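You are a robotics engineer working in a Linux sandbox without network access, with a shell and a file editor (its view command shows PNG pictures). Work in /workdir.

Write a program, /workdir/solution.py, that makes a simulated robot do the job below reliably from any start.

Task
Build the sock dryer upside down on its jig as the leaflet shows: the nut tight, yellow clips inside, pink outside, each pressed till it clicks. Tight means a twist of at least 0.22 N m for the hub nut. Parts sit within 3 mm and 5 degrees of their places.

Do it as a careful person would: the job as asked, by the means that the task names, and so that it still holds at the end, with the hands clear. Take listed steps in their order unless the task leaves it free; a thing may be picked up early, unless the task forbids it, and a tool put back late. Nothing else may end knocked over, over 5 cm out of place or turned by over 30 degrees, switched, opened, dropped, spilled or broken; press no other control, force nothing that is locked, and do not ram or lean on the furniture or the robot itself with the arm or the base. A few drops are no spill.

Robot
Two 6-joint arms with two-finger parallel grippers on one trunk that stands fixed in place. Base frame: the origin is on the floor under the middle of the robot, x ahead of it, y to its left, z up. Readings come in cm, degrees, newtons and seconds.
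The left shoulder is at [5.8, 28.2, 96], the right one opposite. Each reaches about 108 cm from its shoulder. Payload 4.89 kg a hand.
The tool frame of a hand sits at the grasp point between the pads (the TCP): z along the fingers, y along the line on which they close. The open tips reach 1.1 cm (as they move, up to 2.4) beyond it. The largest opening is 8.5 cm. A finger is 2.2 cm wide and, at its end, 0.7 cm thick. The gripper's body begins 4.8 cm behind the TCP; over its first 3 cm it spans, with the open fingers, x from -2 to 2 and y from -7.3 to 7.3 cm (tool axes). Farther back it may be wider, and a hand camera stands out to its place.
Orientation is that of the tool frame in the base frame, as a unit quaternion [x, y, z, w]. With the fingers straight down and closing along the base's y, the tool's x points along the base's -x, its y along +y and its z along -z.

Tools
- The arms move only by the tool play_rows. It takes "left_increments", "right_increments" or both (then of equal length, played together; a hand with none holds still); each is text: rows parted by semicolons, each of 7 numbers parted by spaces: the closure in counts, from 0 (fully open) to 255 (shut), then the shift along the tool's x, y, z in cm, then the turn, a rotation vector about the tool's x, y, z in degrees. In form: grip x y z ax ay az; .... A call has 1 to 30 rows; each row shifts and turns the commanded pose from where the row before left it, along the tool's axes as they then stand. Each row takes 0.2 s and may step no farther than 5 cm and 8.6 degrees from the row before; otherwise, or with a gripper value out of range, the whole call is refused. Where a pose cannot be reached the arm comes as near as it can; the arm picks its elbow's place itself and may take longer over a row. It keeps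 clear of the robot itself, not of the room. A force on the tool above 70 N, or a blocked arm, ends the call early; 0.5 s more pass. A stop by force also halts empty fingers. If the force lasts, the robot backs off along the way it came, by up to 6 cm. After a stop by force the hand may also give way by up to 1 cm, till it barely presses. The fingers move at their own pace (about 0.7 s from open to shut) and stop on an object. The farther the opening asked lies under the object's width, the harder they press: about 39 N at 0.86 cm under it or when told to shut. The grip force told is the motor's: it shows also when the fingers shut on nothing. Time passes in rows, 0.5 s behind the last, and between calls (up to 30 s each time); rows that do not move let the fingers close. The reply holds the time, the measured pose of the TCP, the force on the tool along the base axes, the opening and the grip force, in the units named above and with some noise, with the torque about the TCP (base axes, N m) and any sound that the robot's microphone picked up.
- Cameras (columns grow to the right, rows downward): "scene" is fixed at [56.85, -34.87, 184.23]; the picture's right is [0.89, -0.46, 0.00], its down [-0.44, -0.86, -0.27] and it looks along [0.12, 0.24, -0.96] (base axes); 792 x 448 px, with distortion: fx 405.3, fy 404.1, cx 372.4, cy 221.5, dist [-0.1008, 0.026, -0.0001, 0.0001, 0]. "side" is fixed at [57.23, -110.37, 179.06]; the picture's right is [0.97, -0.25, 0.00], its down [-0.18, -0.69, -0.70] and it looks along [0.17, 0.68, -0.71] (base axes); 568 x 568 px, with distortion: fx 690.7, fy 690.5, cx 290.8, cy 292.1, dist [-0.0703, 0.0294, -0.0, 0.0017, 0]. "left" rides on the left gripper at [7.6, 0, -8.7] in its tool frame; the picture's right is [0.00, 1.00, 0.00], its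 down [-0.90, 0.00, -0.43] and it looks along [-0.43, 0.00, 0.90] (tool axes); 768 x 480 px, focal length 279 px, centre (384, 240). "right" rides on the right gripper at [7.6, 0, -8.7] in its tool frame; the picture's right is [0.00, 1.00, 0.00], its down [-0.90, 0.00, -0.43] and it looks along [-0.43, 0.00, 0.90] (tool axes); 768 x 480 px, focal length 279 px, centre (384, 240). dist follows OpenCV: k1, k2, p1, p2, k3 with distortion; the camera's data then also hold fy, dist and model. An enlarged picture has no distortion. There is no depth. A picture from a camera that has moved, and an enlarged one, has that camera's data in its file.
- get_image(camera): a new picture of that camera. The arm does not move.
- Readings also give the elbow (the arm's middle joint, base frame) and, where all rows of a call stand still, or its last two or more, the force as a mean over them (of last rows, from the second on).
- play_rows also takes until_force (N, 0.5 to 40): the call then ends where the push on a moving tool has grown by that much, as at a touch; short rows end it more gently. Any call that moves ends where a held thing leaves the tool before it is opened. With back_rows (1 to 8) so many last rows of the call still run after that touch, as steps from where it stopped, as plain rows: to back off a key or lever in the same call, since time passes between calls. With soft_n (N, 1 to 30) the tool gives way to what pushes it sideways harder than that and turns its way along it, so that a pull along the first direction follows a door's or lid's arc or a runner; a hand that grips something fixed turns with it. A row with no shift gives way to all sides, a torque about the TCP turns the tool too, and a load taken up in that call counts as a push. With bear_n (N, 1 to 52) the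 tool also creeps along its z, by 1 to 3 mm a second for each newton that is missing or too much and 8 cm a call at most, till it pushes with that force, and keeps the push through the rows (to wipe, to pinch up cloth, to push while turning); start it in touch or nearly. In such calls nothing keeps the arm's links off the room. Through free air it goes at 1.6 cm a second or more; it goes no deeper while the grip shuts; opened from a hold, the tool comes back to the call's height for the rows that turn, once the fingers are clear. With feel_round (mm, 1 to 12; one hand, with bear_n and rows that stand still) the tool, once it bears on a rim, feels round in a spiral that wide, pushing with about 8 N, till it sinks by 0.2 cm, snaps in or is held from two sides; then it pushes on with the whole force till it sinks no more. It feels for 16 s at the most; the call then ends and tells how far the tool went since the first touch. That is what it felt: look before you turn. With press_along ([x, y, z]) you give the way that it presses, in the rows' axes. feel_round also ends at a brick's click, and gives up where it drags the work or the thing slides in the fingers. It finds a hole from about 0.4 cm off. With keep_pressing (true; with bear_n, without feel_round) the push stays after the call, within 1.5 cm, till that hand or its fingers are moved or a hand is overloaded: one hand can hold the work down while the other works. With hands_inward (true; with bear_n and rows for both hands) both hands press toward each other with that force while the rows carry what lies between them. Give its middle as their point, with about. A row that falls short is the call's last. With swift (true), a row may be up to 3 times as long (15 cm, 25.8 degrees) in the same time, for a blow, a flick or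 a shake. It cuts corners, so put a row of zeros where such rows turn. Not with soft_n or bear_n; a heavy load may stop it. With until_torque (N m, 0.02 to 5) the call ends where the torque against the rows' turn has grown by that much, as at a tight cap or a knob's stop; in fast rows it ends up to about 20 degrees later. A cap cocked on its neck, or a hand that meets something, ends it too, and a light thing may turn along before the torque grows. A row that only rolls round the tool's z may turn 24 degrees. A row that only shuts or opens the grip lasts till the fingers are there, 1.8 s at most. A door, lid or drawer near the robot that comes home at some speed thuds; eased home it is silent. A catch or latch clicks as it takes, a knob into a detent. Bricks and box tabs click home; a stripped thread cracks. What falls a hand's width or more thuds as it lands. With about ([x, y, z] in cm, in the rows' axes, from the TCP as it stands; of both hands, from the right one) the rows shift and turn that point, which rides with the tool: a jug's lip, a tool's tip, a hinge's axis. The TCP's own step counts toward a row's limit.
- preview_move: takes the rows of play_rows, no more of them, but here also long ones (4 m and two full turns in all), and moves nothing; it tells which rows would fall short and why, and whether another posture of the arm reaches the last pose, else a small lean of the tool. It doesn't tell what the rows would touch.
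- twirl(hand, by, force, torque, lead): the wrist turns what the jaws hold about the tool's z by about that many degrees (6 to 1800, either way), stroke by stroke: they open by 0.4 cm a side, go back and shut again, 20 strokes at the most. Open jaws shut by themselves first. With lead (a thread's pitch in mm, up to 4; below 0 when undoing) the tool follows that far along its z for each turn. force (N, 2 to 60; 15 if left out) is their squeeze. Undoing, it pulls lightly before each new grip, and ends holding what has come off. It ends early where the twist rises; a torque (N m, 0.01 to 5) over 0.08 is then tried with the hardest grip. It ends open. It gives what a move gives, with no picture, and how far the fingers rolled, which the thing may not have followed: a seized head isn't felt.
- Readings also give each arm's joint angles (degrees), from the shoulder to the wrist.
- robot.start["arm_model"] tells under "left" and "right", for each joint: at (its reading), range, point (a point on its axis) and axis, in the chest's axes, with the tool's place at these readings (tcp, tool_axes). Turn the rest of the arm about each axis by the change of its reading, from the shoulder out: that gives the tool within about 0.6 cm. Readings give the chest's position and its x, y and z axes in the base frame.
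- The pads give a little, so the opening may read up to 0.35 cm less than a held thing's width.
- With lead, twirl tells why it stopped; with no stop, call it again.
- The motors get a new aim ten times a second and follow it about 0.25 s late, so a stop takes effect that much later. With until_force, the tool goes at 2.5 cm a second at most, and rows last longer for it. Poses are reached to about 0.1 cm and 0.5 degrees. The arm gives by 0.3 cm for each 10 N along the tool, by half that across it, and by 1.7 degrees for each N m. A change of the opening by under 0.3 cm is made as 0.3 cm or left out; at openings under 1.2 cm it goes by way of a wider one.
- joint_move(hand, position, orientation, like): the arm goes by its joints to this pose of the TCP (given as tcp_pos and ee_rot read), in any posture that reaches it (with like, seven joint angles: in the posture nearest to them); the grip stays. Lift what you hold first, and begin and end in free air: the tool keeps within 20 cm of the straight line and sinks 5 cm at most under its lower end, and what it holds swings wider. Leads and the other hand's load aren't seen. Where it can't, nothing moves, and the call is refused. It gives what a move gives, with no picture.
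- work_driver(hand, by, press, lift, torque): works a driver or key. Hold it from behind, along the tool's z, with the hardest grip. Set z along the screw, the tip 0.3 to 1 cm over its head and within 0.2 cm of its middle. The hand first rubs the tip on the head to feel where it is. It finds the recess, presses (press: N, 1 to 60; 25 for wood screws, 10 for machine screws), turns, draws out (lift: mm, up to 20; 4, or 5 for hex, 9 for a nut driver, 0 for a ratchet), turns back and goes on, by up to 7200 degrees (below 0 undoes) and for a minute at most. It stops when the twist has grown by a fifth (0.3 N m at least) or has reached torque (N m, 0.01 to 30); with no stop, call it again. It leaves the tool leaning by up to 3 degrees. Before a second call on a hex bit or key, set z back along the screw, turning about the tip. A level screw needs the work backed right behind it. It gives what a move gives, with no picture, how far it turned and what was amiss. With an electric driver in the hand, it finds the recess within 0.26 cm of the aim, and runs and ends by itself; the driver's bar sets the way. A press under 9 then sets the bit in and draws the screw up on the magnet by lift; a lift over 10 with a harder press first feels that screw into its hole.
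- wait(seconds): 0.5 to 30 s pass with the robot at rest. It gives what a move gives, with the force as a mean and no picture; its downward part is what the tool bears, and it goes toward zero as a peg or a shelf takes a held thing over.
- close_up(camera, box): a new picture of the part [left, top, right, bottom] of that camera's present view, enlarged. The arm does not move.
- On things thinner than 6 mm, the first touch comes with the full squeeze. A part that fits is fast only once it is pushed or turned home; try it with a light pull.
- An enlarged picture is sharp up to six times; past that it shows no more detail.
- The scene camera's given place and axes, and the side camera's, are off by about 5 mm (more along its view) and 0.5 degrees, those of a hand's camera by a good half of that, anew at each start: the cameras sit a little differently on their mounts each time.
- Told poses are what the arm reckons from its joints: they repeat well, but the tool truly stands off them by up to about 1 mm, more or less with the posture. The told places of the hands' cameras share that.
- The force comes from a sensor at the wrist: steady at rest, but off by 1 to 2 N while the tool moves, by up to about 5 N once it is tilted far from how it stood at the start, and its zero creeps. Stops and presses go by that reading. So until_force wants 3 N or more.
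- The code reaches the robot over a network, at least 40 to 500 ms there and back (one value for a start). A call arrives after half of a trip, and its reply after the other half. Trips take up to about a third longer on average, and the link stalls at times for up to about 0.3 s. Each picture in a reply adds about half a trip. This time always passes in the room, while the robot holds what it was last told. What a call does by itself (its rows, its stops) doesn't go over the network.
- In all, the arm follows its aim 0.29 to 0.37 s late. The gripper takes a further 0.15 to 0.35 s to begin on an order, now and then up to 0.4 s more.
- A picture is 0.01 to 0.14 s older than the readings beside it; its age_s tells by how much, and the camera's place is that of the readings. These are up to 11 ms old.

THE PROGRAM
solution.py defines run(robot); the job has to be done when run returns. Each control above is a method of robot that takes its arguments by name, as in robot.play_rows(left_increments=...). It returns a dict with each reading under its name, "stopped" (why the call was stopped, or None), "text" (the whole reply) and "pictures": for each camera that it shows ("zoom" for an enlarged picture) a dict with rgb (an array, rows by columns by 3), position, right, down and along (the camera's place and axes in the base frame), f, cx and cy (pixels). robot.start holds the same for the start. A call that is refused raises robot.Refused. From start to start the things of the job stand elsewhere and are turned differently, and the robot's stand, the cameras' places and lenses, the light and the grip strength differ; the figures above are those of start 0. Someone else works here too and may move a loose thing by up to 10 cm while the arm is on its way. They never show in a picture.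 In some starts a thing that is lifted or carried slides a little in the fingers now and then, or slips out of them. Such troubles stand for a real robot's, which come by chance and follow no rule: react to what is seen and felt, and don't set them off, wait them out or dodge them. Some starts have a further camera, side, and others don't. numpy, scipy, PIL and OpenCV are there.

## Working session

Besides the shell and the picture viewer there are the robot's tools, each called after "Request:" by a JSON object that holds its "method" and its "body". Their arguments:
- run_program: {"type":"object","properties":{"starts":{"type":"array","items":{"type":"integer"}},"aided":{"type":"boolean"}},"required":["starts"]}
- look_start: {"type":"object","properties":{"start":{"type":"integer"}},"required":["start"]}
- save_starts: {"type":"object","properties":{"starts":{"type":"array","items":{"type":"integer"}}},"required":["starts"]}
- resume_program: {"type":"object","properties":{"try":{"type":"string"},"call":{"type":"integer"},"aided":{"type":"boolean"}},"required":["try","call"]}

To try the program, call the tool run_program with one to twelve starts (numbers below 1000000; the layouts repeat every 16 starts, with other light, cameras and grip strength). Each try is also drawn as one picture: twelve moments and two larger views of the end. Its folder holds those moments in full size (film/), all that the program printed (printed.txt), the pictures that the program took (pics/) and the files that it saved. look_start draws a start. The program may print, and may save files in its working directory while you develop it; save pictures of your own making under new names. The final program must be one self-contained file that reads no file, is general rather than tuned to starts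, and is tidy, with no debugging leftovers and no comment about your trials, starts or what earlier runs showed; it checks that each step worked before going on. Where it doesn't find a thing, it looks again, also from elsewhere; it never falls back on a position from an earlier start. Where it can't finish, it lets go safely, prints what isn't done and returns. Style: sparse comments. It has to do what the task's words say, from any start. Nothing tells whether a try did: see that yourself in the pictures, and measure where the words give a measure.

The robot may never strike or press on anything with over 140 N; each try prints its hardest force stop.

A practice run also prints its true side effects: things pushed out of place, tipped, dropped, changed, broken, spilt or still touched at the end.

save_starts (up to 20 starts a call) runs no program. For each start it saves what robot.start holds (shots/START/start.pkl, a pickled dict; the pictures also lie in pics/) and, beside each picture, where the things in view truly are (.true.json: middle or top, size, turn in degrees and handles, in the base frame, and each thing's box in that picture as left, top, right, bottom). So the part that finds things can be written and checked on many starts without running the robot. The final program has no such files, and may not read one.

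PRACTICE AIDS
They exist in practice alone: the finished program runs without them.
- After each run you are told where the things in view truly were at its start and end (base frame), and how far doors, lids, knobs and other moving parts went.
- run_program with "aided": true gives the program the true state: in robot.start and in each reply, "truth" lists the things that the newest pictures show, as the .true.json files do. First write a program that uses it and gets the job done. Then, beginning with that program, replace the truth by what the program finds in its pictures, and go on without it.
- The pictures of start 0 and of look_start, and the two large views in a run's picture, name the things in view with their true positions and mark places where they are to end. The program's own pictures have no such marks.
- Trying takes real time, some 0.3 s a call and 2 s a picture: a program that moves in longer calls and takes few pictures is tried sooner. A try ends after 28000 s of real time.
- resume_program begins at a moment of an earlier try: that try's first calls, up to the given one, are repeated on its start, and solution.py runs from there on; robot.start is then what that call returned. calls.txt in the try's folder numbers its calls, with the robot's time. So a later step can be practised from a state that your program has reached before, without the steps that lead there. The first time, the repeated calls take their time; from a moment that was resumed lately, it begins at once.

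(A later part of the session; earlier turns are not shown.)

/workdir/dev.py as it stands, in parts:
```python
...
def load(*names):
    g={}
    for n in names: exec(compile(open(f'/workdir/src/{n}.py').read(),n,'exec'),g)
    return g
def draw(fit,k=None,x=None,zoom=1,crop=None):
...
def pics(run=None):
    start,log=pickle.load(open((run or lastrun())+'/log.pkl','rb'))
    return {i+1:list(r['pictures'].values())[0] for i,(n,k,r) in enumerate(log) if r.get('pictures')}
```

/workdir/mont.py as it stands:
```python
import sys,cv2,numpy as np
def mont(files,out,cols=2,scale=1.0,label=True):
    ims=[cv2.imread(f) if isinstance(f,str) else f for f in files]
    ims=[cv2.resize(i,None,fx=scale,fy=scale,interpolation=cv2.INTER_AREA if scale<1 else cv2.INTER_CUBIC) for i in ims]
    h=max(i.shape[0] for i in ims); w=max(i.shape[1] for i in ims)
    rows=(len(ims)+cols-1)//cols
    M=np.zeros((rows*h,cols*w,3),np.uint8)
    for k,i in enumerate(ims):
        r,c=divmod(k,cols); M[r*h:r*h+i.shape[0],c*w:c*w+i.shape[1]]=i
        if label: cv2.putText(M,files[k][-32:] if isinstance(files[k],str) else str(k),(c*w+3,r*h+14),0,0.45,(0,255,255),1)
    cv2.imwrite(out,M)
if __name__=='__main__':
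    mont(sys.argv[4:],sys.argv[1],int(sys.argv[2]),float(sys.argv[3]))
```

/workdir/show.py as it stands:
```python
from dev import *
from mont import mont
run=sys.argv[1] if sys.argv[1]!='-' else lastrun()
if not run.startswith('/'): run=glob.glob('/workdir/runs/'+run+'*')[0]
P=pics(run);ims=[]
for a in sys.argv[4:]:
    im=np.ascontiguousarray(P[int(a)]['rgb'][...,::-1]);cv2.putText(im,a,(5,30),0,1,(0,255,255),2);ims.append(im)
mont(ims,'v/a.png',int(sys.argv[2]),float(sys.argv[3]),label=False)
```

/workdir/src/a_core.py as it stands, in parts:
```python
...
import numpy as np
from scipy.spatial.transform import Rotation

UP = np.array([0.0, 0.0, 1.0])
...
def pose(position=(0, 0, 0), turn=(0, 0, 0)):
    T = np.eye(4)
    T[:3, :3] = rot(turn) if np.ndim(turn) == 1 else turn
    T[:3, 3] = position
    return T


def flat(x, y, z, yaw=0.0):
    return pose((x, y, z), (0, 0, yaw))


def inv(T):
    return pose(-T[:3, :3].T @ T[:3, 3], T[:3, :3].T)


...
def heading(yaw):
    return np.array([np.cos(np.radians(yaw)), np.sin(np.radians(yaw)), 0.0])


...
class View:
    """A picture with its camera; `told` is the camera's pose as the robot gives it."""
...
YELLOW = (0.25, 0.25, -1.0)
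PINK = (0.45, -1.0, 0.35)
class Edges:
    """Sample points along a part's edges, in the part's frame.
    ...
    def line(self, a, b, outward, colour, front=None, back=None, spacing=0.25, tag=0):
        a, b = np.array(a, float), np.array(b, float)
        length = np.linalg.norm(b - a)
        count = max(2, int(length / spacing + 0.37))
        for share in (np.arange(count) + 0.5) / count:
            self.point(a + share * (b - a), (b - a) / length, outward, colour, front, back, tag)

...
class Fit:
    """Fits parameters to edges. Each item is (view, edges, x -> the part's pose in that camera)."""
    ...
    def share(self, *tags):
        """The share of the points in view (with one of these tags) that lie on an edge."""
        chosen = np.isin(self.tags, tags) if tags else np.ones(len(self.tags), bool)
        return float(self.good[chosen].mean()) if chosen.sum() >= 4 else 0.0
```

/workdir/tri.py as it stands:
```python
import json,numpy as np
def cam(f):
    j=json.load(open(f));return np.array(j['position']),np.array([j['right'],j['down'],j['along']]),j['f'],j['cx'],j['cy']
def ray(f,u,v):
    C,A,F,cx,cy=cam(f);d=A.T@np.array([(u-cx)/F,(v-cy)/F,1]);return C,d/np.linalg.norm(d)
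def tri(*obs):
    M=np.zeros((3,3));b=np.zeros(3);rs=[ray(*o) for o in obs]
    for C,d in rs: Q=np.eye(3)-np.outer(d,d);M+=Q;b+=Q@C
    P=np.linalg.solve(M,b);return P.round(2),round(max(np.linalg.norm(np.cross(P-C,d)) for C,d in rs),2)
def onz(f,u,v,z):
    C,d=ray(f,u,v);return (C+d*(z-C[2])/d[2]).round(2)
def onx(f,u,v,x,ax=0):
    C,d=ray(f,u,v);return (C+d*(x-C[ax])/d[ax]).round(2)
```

```bash
cd /workdir; cat $(ls -d runs/* | tail -1)/log.txt | sed 's/play_ . //' | cut -c1-200
```

```text
   #1 t 100.9 [72.74, -2.21, 91.22] F [0.0, -0.6, 0.0] M [0.09, -0.01, 0.0] w 2.88 0.0   
   #2 get_image right
   #3 t 101.9 [72.74, -2.21, 91.22] F [0.1, -0.6, 0.0] M [0.09, 0.01, 0.0] w 2.88 0.1   
   #4 t 102.8 [72.74, -2.21, 91.22] F [0.0, -0.7, 0.0] M [0.09, 0.0, 0.0] w 2.88 0.0   
   #5 t 103.7 [72.72, -2.09, 91.22] F [-0.1, -0.1, 0.0] M [0.03, -0.01, -0.01] w 2.88 0.1   
   #6 t 104.6 [72.72, -2.1, 91.22] F [0.0, -0.2, 0.0] M [0.03, 0.0, -0.01] w 2.88 0.1   
   #7 t 105.5 [72.82, -2.0, 91.24] F [-0.1, -0.1, 0.0] M [0.02, -0.01, -0.01] w 2.88 0.2   
   #8 t 106.3 [72.71, -2.09, 91.21] F [0.1, -0.6, 0.1] M [0.09, 0.01, 0.0] w 2.88 0.1   
   #9 t 107.2 [72.71, -2.09, 91.21] F [-0.1, -0.6, -0.1] M [0.09, -0.01, 0.0] w 2.88 0.0   
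   #10 t 108.1 [72.71, -2.09, 91.21] F [-0.1, -0.5, 0.0] M [0.08, -0.01, -0.01] w 2.88 0.1   
   #11 t 109.0 [72.75, -2.22, 91.21] F [0.1, -1.3, 0.3] M [0.18, 0.02, 0.0] w 2.88 0.1   
   #12 t 109.9 [72.75, -2.21, 91.21] F [0.0, -1.4, 0.1] M [0.2, 0.0, 0.0] w 2.88 0.0   
   #13 t 110.8 [72.75, -2.21, 91.21] F [0.2, -1.0, 0.1] M [0.16, 0.03, -0.01] w 2.88 0.0   
   #14 t 111.7 [72.85, -2.23, 91.19] F [0.0, -0.3, 0.3] M [0.04, 0.0, 0.0] w 2.88 0.0   
   #15 t 112.6 [72.84, -2.23, 91.2] F [0.1, -0.6, 0.3] M [0.08, 0.02, 0.0] w 2.88 0.0   
   #16 t 113.5 [72.93, -2.19, 91.22] F [-0.2, -0.6, 0.2] M [0.08, -0.03, 0.0] w 2.88 0.1   
   #17 t 114.3 [72.92, -2.19, 91.21] F [-0.3, -0.8, 0.3] M [0.12, -0.05, -0.01] w 2.88 0.1   
   #18 t 115.2 [72.92, -2.19, 91.21] F [-0.3, -0.7, 0.4] M [0.11, -0.05, 0.0] w 2.88 0.1   
   #19 t 116.1 [72.83, -2.2, 91.22] F [0.5, -0.8, -0.1] M [0.13, 0.08, -0.01] w 2.88 0.1   
   #20 t 117.0 [72.84, -2.2, 91.23] F [0.3, -0.9, 0.1] M [0.14, 0.05, -0.01] w 2.88 0.0   
   #21 t 117.9 [72.83, -2.2, 91.23] F [0.5, -1.0, -0.2] M [0.15, 0.07, 0.0] w 2.88 0.0   
   #22 t 118.8 [72.73, -2.23, 91.23] F [0.0, -0.6, -0.2] M [0.09, 0.0, -0.01] w 2.88 0.1   
   #23 wait r t 122.4 [72.73, -2.23, 91.22] F [-0.2, -0.8, -0.2] M [0.13, -0.03, -0.01] w 2.88 0.0 {'seconds': 3}  
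   #24 t 125.4 [80.04, -24.98, 84.36] F [0.1, 0.0, -0.1] M [0.0, 0.01, 0.0] w 2.88 0.1   
   #25 get_image right
   #26 close_up right
   #27 t 128.0 [80.05, -24.97, 80.44] F [-0.5, -0.8, 0.4] M [0.12, -0.07, 0.01] w 2.88 0.0 {'until_force': 5}  
   #28 close_up right
   #29 t 129.6 [80.05, -24.97, 80.45] F [-0.2, -0.8, 0.2] M [0.11, -0.03, 0.01] w 1.2 46.6   
   #30 close_up right
   #31 t 131.2 [80.03, -25.01, 82.44] F [-0.2, -0.3, -0.8] M [0.05, -0.04, -0.01] w 1.2 46.2   
   #32 t 132.5 [80.08, -24.98, 89.38] F [0.1, 0.3, -0.4] M [-0.03, 0.01, -0.01] w 1.2 47.0   
   #33 close_up right
   #34 t 135.7 [65.45, -6.54, 85.94] F [0.6, -0.3, 0.5] M [0.04, 0.08, 0.0] w 1.2 46.9   
   #35 get_image right
   #36 close_up right
placed [-0.058 -0.068  0.002  0.183] [0.37, 1.0, 0.45, 0.31]
   #37 t 137.0 [65.49, -6.43, 83.79] F [0.6, -0.4, 0.4] M [0.07, 0.08, 0.0] w 1.2 46.6   
   #38 t 138.1 [65.52, -6.45, 83.51] F [0.5, -0.4, 0.6] M [0.06, 0.06, 0.01] w 1.2 47.0   
   #39 t 139.2 [65.51, -6.34, 83.18] F [0.0, -1.3, 0.8] M [0.19, 0.0, 0.02] w 1.2 46.7   
err [0.019 0.082 0.328]
   #40 close_up right
   #41 t 141.3 [65.51, -6.37, 82.68] F [0.2, -1.0, 0.9] M [0.13, 0.01, 0.01] w 1.2 47.1 {'until_force': 4} stopped in row 7 (right hand): the force on the tool changed by as much as was asked; the com
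err [ 0.019  0.052 -0.172]
   #42 close_up right
   #43 t 142.3 [65.51, -6.36, 82.68] F [-0.4, -1.2, 3.1] M [0.12, 0.0, 0.01] w 1.2 47.1   
err [ 0.019  0.062 -0.172]
   #44 t 143.2 [65.51, -6.37, 82.68] F [-1.1, -1.4, 7.5] M [0.05, 0.09, 0.01] w 1.2 47.0   
err [ 0.019  0.052 -0.172]
   #45 t 144.1 [65.53, -6.38, 82.19] F [0.4, -0.4, 0.6] M [0.06, 0.04, 0.01] w 1.2 46.6   
err [ 0.039  0.042 -0.662]
   #46 t 144.9 [65.53, -6.36, 82.1] F [0.7, -0.6, 0.4] M [0.09, 0.11, 0.01] w 1.2 47.0   
err [ 0.039  0.062 -0.752]
   #47 t 145.8 [65.53, -6.36, 81.97] F [0.4, -0.7, 2.3] M [0.1, 0.06, 0.01] w 1.2 46.6   
err [ 0.039  0.062 -0.882]
   #48 t 146.7 [65.53, -6.35, 81.97] F [-0.2, -0.8, 5.1] M [0.06, 0.07, 0.01] w 1.2 46.5   
err [ 0.039  0.072 -0.882]
   #49 t 147.6 [65.54, -6.35, 81.96] F [-0.9, -1.0, 7.5] M [0.05, 0.07, 0.01] w 1.2 47.1   
err [ 0.049  0.072 -0.892]
   #50 t 148.5 [65.54, -6.35, 81.96] F [-1.6, -1.3, 11.5] M [0.01, 0.14, 0.0] w 1.2 47.1   
err [ 0.049  0.072 -0.892]
   #51 t 149.3 [65.55, -6.34, 81.95] F [-2.0, -1.7, 13.6] M [0.03, 0.16, 0.01] w 1.2 47.0   
err [ 0.059  0.082 -0.902]
   #52 t 150.2 [65.56, -6.34, 81.95] F [-2.9, -2.2, 17.7] M [0.01, 0.21, 0.02] w 1.2 46.5   
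err [ 0.069  0.082 -0.902]
   #53 t 151.1 [65.57, -6.33, 81.94] F [-3.2, -2.3, 19.9] M [-0.02, 0.26, 0.0] w 1.2 46.9   
err [ 0.079  0.092 -0.912]
   #54 t 152.1 [65.59, -6.31, 81.85] F [-4.1, -2.9, 22.4] M [0.05, 0.28, -0.08] w 1.2 46.7   ['heard: snap']
err [ 0.099  0.112 -1.002]
   #55 close_up right
   #56 t 153.1 [65.53, -6.32, 82.42] F [1.0, -0.1, -0.3] M [0.02, 0.15, -0.01] w 1.2 46.9   
   #57 t 154.7 [65.5, -6.32, 82.46] F [1.1, -0.1, 0.2] M [0.02, 0.16, -0.01] w 2.56 0.1   
   #58 t 156.0 [65.58, -6.34, 87.54] F [0.0, -0.4, 0.1] M [0.05, -0.01, 0.0] w 2.56 0.1   
   #59 get_image right
   #60 close_up right
   #61 t 157.2 [65.55, -6.36, 91.5] F [-0.4, -0.3, 0.0] M [0.05, -0.06, -0.02] w 2.56 0.0   
   #62 t 160.2 [80.0, -30.52, 84.36] F [-0.1, -2.0, 0.8] M [0.23, -0.02, -0.01] w 2.88 0.1   
   #63 get_image right
   #64 close_up right
   #65 t 162.8 [80.08, -30.48, 80.37] F [-0.7, -1.5, 1.6] M [0.12, -0.1, -0.04] w 2.88 0.1 {'until_force': 5}  
   #66 close_up right
   #67 t 164.6 [80.08, -30.49, 80.37] F [-0.3, -1.9, 1.4] M [0.17, -0.06, -0.03] w 1.2 46.8   
   #68 close_up right
   #69 t 166.2 [80.08, -30.48, 82.38] F [-0.6, -1.0, 0.6] M [0.09, -0.1, -0.06] w 1.2 46.9   
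   #70 t 167.5 [80.08, -30.47, 89.37] F [-0.5, -1.3, 0.6] M [0.16, -0.08, -0.04] w 1.2 46.8   
   #71 close_up right
   #72 t 172.3 [91.06, -6.45, 85.81] F [1.1, -1.2, 1.0] M [0.24, 0.18, 0.04] w 1.2 47.3   
   #73 get_image right
   #74 close_up right
placed [-0.098 -0.1    0.014  0.105] [1.0, 1.0, 0.0, 0.97]
   #75 t 173.7 [90.95, -6.5, 83.76] F [0.5, -1.5, 0.7] M [0.27, 0.09, 0.07] w 1.2 47.1   
   #76 t 174.8 [90.96, -6.52, 83.35] F [0.5, -0.7, 0.8] M [0.16, 0.1, 0.04] w 1.2 47.1   
   #77 t 175.9 [90.84, -6.43, 83.15] F [0.0, -0.9, 0.3] M [0.17, 0.01, 0.06] w 1.2 46.4   
err [-0.044  0.051  0.366]
   #78 close_up right
   #79 t 178.1 [90.94, -6.45, 82.58] F [0.5, -1.1, -0.1] M [0.19, 0.06, 0.03] w 1.2 46.8 {'until_force': 4} stopped in row 8 (right hand): the force on the tool changed by as much as was asked; the co
err [ 0.056  0.031 -0.204]
   #80 close_up right
   #81 t 179.1 [90.95, -6.45, 82.48] F [0.7, -1.5, 0.3] M [0.26, 0.12, 0.05] w 1.2 47.2   
err [ 0.066  0.031 -0.304]
   #82 t 180.0 [90.94, -6.42, 82.25] F [0.3, -1.4, 1.0] M [0.27, 0.09, 0.07] w 1.2 47.2   
err [ 0.056  0.061 -0.534]
   #83 t 180.9 [90.94, -6.45, 82.15] F [0.1, -1.4, 1.1] M [0.26, 0.07, 0.07] w 1.2 46.6   
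err [ 0.056  0.031 -0.634]
   #84 t 181.8 [90.89, -6.49, 81.94] F [1.4, -2.1, 0.9] M [0.25, 0.04, 0.08] w 1.2 46.2   
err [ 0.006 -0.009 -0.844]
   #85 t 182.7 [90.9, -6.47, 81.91] F [0.9, -2.1, 2.9] M [0.26, 0.12, 0.07] w 1.2 46.8   
err [ 0.016  0.011 -0.874]
   #86 t 183.6 [90.9, -6.47, 81.9] F [0.8, -1.8, 5.0] M [0.21, 0.12, 0.06] w 1.2 46.7   
err [ 0.016  0.011 -0.884]
   #87 t 184.5 [90.91, -6.45, 81.9] F [0.3, -2.4, 7.9] M [0.24, 0.15, 0.08] w 1.2 46.7   
err [ 0.026  0.031 -0.884]
   #88 t 185.4 [90.92, -6.45, 81.9] F [-0.2, -2.7, 9.6] M [0.22, 0.17, 0.08] w 1.2 47.0   
err [ 0.036  0.031 -0.884]
   #89 t 186.2 [90.92, -6.44, 81.89] F [-0.8, -3.1, 12.7] M [0.21, 0.21, 0.08] w 1.2 47.1   
err [ 0.036  0.041 -0.894]
   #90 t 187.1 [90.93, -6.44, 81.89] F [-1.3, -3.3, 14.3] M [0.19, 0.21, 0.09] w 1.2 47.2   
err [ 0.046  0.041 -0.894]
   #91 t 188.0 [90.94, -6.44, 81.88] F [-1.6, -3.7, 17.6] M [0.19, 0.27, 0.09] w 1.2 46.2   
err [ 0.056  0.041 -0.904]
   #92 t 188.9 [90.92, -6.44, 81.88] F [0.0, -3.3, 18.6] M [0.19, 0.18, 0.08] w 1.2 46.5   
err [ 0.036  0.041 -0.904]
   #93 close_up right
   #94 t 189.9 [90.86, -6.47, 82.34] F [1.6, -2.2, 0.1] M [0.18, -0.06, 0.05] w 1.2 46.6   
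   #95 t 191.4 [90.86, -6.47, 82.37] F [0.0, -1.2, -0.1] M [0.2, -0.01, 0.04] w 2.56 0.1   
   #96 t 192.7 [90.85, -6.46, 87.46] F [1.0, -0.6, 0.0] M [0.13, 0.14, -0.01] w 2.56 0.1   
   #97 get_image right
   #98 close_up right
   #99 t 193.8 [90.86, -6.49, 91.33] F [0.5, -1.0, 0.3] M [0.19, 0.08, 0.03] w 2.56 0.0   
```

```bash
cd /workdir; python show.py - 3 0.65 26 30 33 35 36 60 64 74 98
```

```text
(no output)
```

View /workdir/v/a.png

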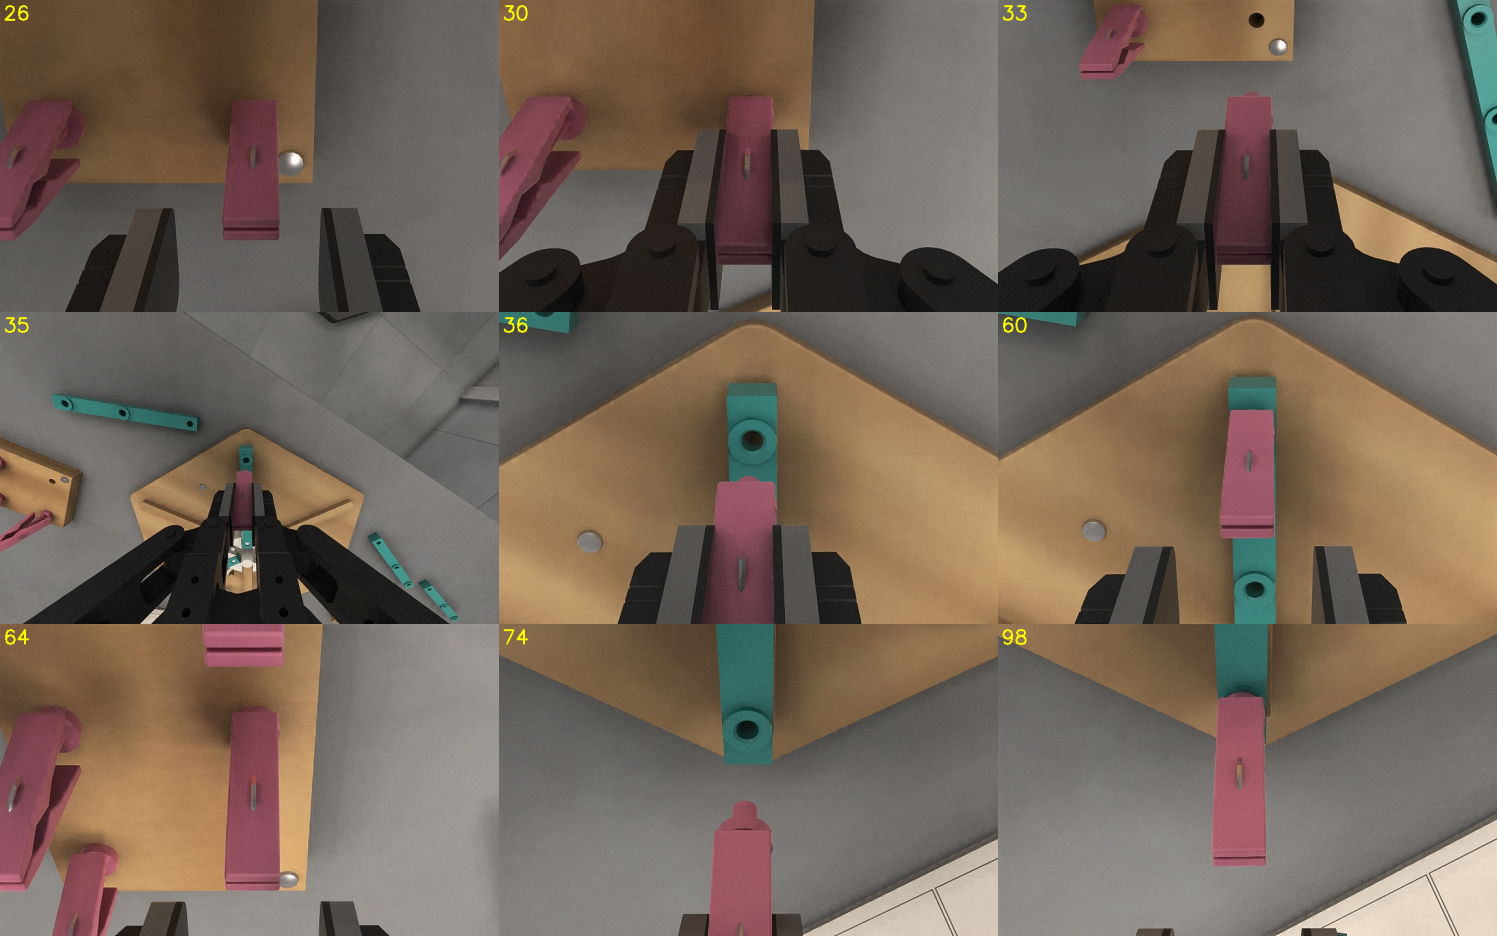

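```bash
cd /workdir; cat >> src/a_core.py <<'E'


class Solid:
    """A part of one colour, made of convex pieces, for fitting its outline from any side."""

    def __init__(self, *pieces, spacing=0.15):
        self.planes, rows = [], []
        for number, corners in enumerate(pieces):
            hull = ConvexHull(corners)
            self.planes.append(hull.equations)
            for face, neighbours in enumerate(hull.neighbors):
                for corner, other in enumerate(neighbours):
                    front, back = hull.equations[face, :3], hull.equations[other, :3]
                    if front @ back < 0.9999:
                        edges = Edges()
                        a, b = hull.points[np.delete(hull.simplices[face], corner)]
                        edges.line(a, b, front + back, (0, 0, 0), front, back, spacing, tag=number)
                        rows += edges.rows
        self.table = np.array(rows)

    def outline(self, local, colour):
        """The edge points on the outline, `local` being the part's pose in the camera's frame."""
        eye = inv(local)[:3, 3]
        rays = self.table[:, :3] - eye
        keep = (np.sum(self.table[:, 12:15] * rays, 1) < 0) & (np.sum(self.table[:, 15:18] * rays, 1) > 0)
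        table, rays = self.table[keep], rays[keep]
        keep = np.ones(len(table), bool)
        for number, planes in enumerate(self.planes):
            slope = rays @ planes[:, :3].T
            cross = (0.05 - planes[:, :3] @ eye - planes[:, 3]) / np.where(slope == 0, 1e-9, slope)
            covered = np.where(slope < 0, cross, -np.inf).max(1) < np.where(slope >= 0, cross, np.inf).min(1)
            keep &= ~covered | (table[:, 18] == number)
        table = table[keep]
        table[:, 9:12], table[:, 12:18] = colour, 0
        return table


def rings(*levels, count=12):
    """Corners of a round piece from (radius, height) pairs."""
    return [radius * heading(360.0 * (k + 0.5) / count) + height * UP for radius, height in levels for k in range(count)]
E
sed -i 's/^from scipy.spatial.transform import Rotation/from scipy.spatial import ConvexHull\nfrom scipy.spatial.transform import Rotation/' src/a_core.py
cat > fitclip.py <<'E'
from dev import *
G=load('a_core','b_parts');globals().update(G)
from mont import mont
from tri import *
import json
def prism(w0=1.,z0=1.8,wk=.68,zk=4.9,wt=.24,zt=6.8,hw=.6):
    return [(sx*w,sy*hw,z) for w,z in((w0,z0),(wk,zk),(wt,zt)) for sx in(1,-1) for sy in(1,-1)]
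P=pics(glob.glob('runs/007*')[0])
corr=pose([0.387,0.389,-0.013],[0.28,0.057,0.113])
def V4(n):
    j=json.load(open(f'runs/004_start0/pics/{n}_zoom.json'));j['rgb']=cv2.imread(f'runs/004_start0/pics/{n}_zoom.png')[...,::-1];return View(j)
items=[(View(P[26],corr),flat(80,-25,74.6,90),PINK),(View(P[64],corr),flat(80,-30.5,74.6,90),PINK),(View(P[64],corr),flat(85.6,-30.5,74.6,90),PINK),(View(P[98],corr),flat(90.9,-6.5,76.1,-29),PINK),(View(P[33],corr),flat(80.03,-25,83.55,90),PINK),(View(P[74],corr),flat(91,-6.45,80,-30),PINK),(V4('028'),flat(80,22.4,74.6,90),YELLOW),(V4('028'),flat(80,27.9,74.6,90),YELLOW),(V4('028'),flat(80,16.9,74.6,90),YELLOW)]
from scipy.optimize import minimize
def ev(p,show=False):
    S=Solid(prism(*p[:7]),rings((p[7],1.0),(p[7],1.3)),rings((p[8]-.08,0),(p[8],.08),(p[8],1.)));tot=[];ims=[]
    for v,T,c in items:
        E=S.outline(inv(v.camera)@T,c)
        f=Fit([(v,E,lambda x:inv(v.camera)@T@pose(x[:3],x[3:]))],[0]*6,[.2,.2,.1,1,1,1],(.3,.12,.06))
        tot.append(np.mean(np.minimum(np.abs(f.residuals/f.scales),.04)))
        if show: print(f.x.round(3),f.sigma.round(3),[round(f.share(t),2) for t in(0,1,2)]);ims.append(draw(f)[0])
    if show: mont([ims[i] for i in(0,2,4,5,6,7)],'v/a.png',3,.65)
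    return np.mean(tot)
p=np.array([1.,1.8,.68,4.9,.24,6.8,.6,.65,.3]);best=ev(p)
for st in(1,1,.5,.25):
  for i,d in enumerate([.03,.05,.03,.3,.03,.05,.02,.03,.02]):
    for s in(1,-1):
      while True:
        q=p.copy();q[i]+=s*d*st;e=ev(q)
        if e<best-1e-5:p,best=q,e
        else:break
print(p,best);ev(p,True)
a,b='runs/002_start0/pics/001_zoom.json','runs/002_start0/pics/002_zoom.json'
for x,y in(((325,24),(205,17)),((590,305),(470,286)),((390,437),(256,559)),((190,202),(46,268))):print(tri((a,*x),(b,*y)))
f='start0/pics/000_left.json'
print('table',onz(f,384,156,74),onz(f,614,158,74),onz(f,540,345,74),'wall foot',onz(f,503,150,0),onz(f,535,10,0))
print('table r',onz('start0/pics/000_right.json',384,177,74))
E
time python fitclip.py
```

```text
[1.0075 1.825  0.53   5.5    0.3    6.8    0.58   0.65   0.295 ] 0.009699071999054908
[ 0.006  0.09   0.217 -0.001 -1.051 -0.098] [0.016 0.017 0.042 0.137 0.189 0.56 ] [1.0, 0.0, 0.0]
[-0.241  0.11   0.186  0.011 -0.284 -0.002] [0.077 0.019 0.03  0.154 0.788 0.658] [0.99, 0.0, 0.0]
[-0.022  0.09  -0.001 -0.188 -0.068 -0.078] [0.033 0.022 0.054 0.203 0.389 0.519] [0.95, 0.89, 0.0]
[-0.201 -0.023  0.238 -0.161 -1.42  -0.259] [0.029 0.016 0.036 0.129 0.258 0.587] [1.0, 0.0, 0.78]
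[ 0.055  0.063 -0.052  0.531  0.13   0.086] [0.023 0.018 0.055 0.177 0.302 0.658] [0.86, 0.0, 1.0]
[-0.108 -0.004  0.12  -0.038 -1.019  0.196] [0.053 0.007 0.058 0.205 0.582 0.764] [1.0, 1.0, 1.0]
[ 0.007  0.219  0.029 -0.034 -0.113 -0.28 ] [0.008 0.05  0.018 0.841 0.086 0.494] [0.67, 0.62, 0.0]
[ 0.04   0.113  0.007 -0.113 -0.189  0.128] [0.011 0.035 0.007 0.577 0.188 0.473] [0.72, 0.54, 0.0]
[-0.029  0.073 -0.031 -0.116  0.001  0.135] [0.012 0.038 0.009 0.643 0.205 0.495] [0.75, 0.5, 0.0]
(array([113.28,  10.2 , 100.75]), np.float64(0.16))
(array([119.29, -31.56, 100.7 ]), np.float64(0.07))
(array([104.83, -33.45,  74.11]), np.float64(0.08))
(array([98.1 ,  7.79, 74.96]), np.float64(0.04))
table [56.2 27.8 74. ] [56.42 60.33 74.  ] [92.03 58.43 74.  ] wall foot [65.03 74.61  0.  ] [21.12 76.99  0.  ]
table r [ 56.44 -13.28  74.  ]
real	0m6.167s
user	0m6.149s
sys	0m0.156s
```

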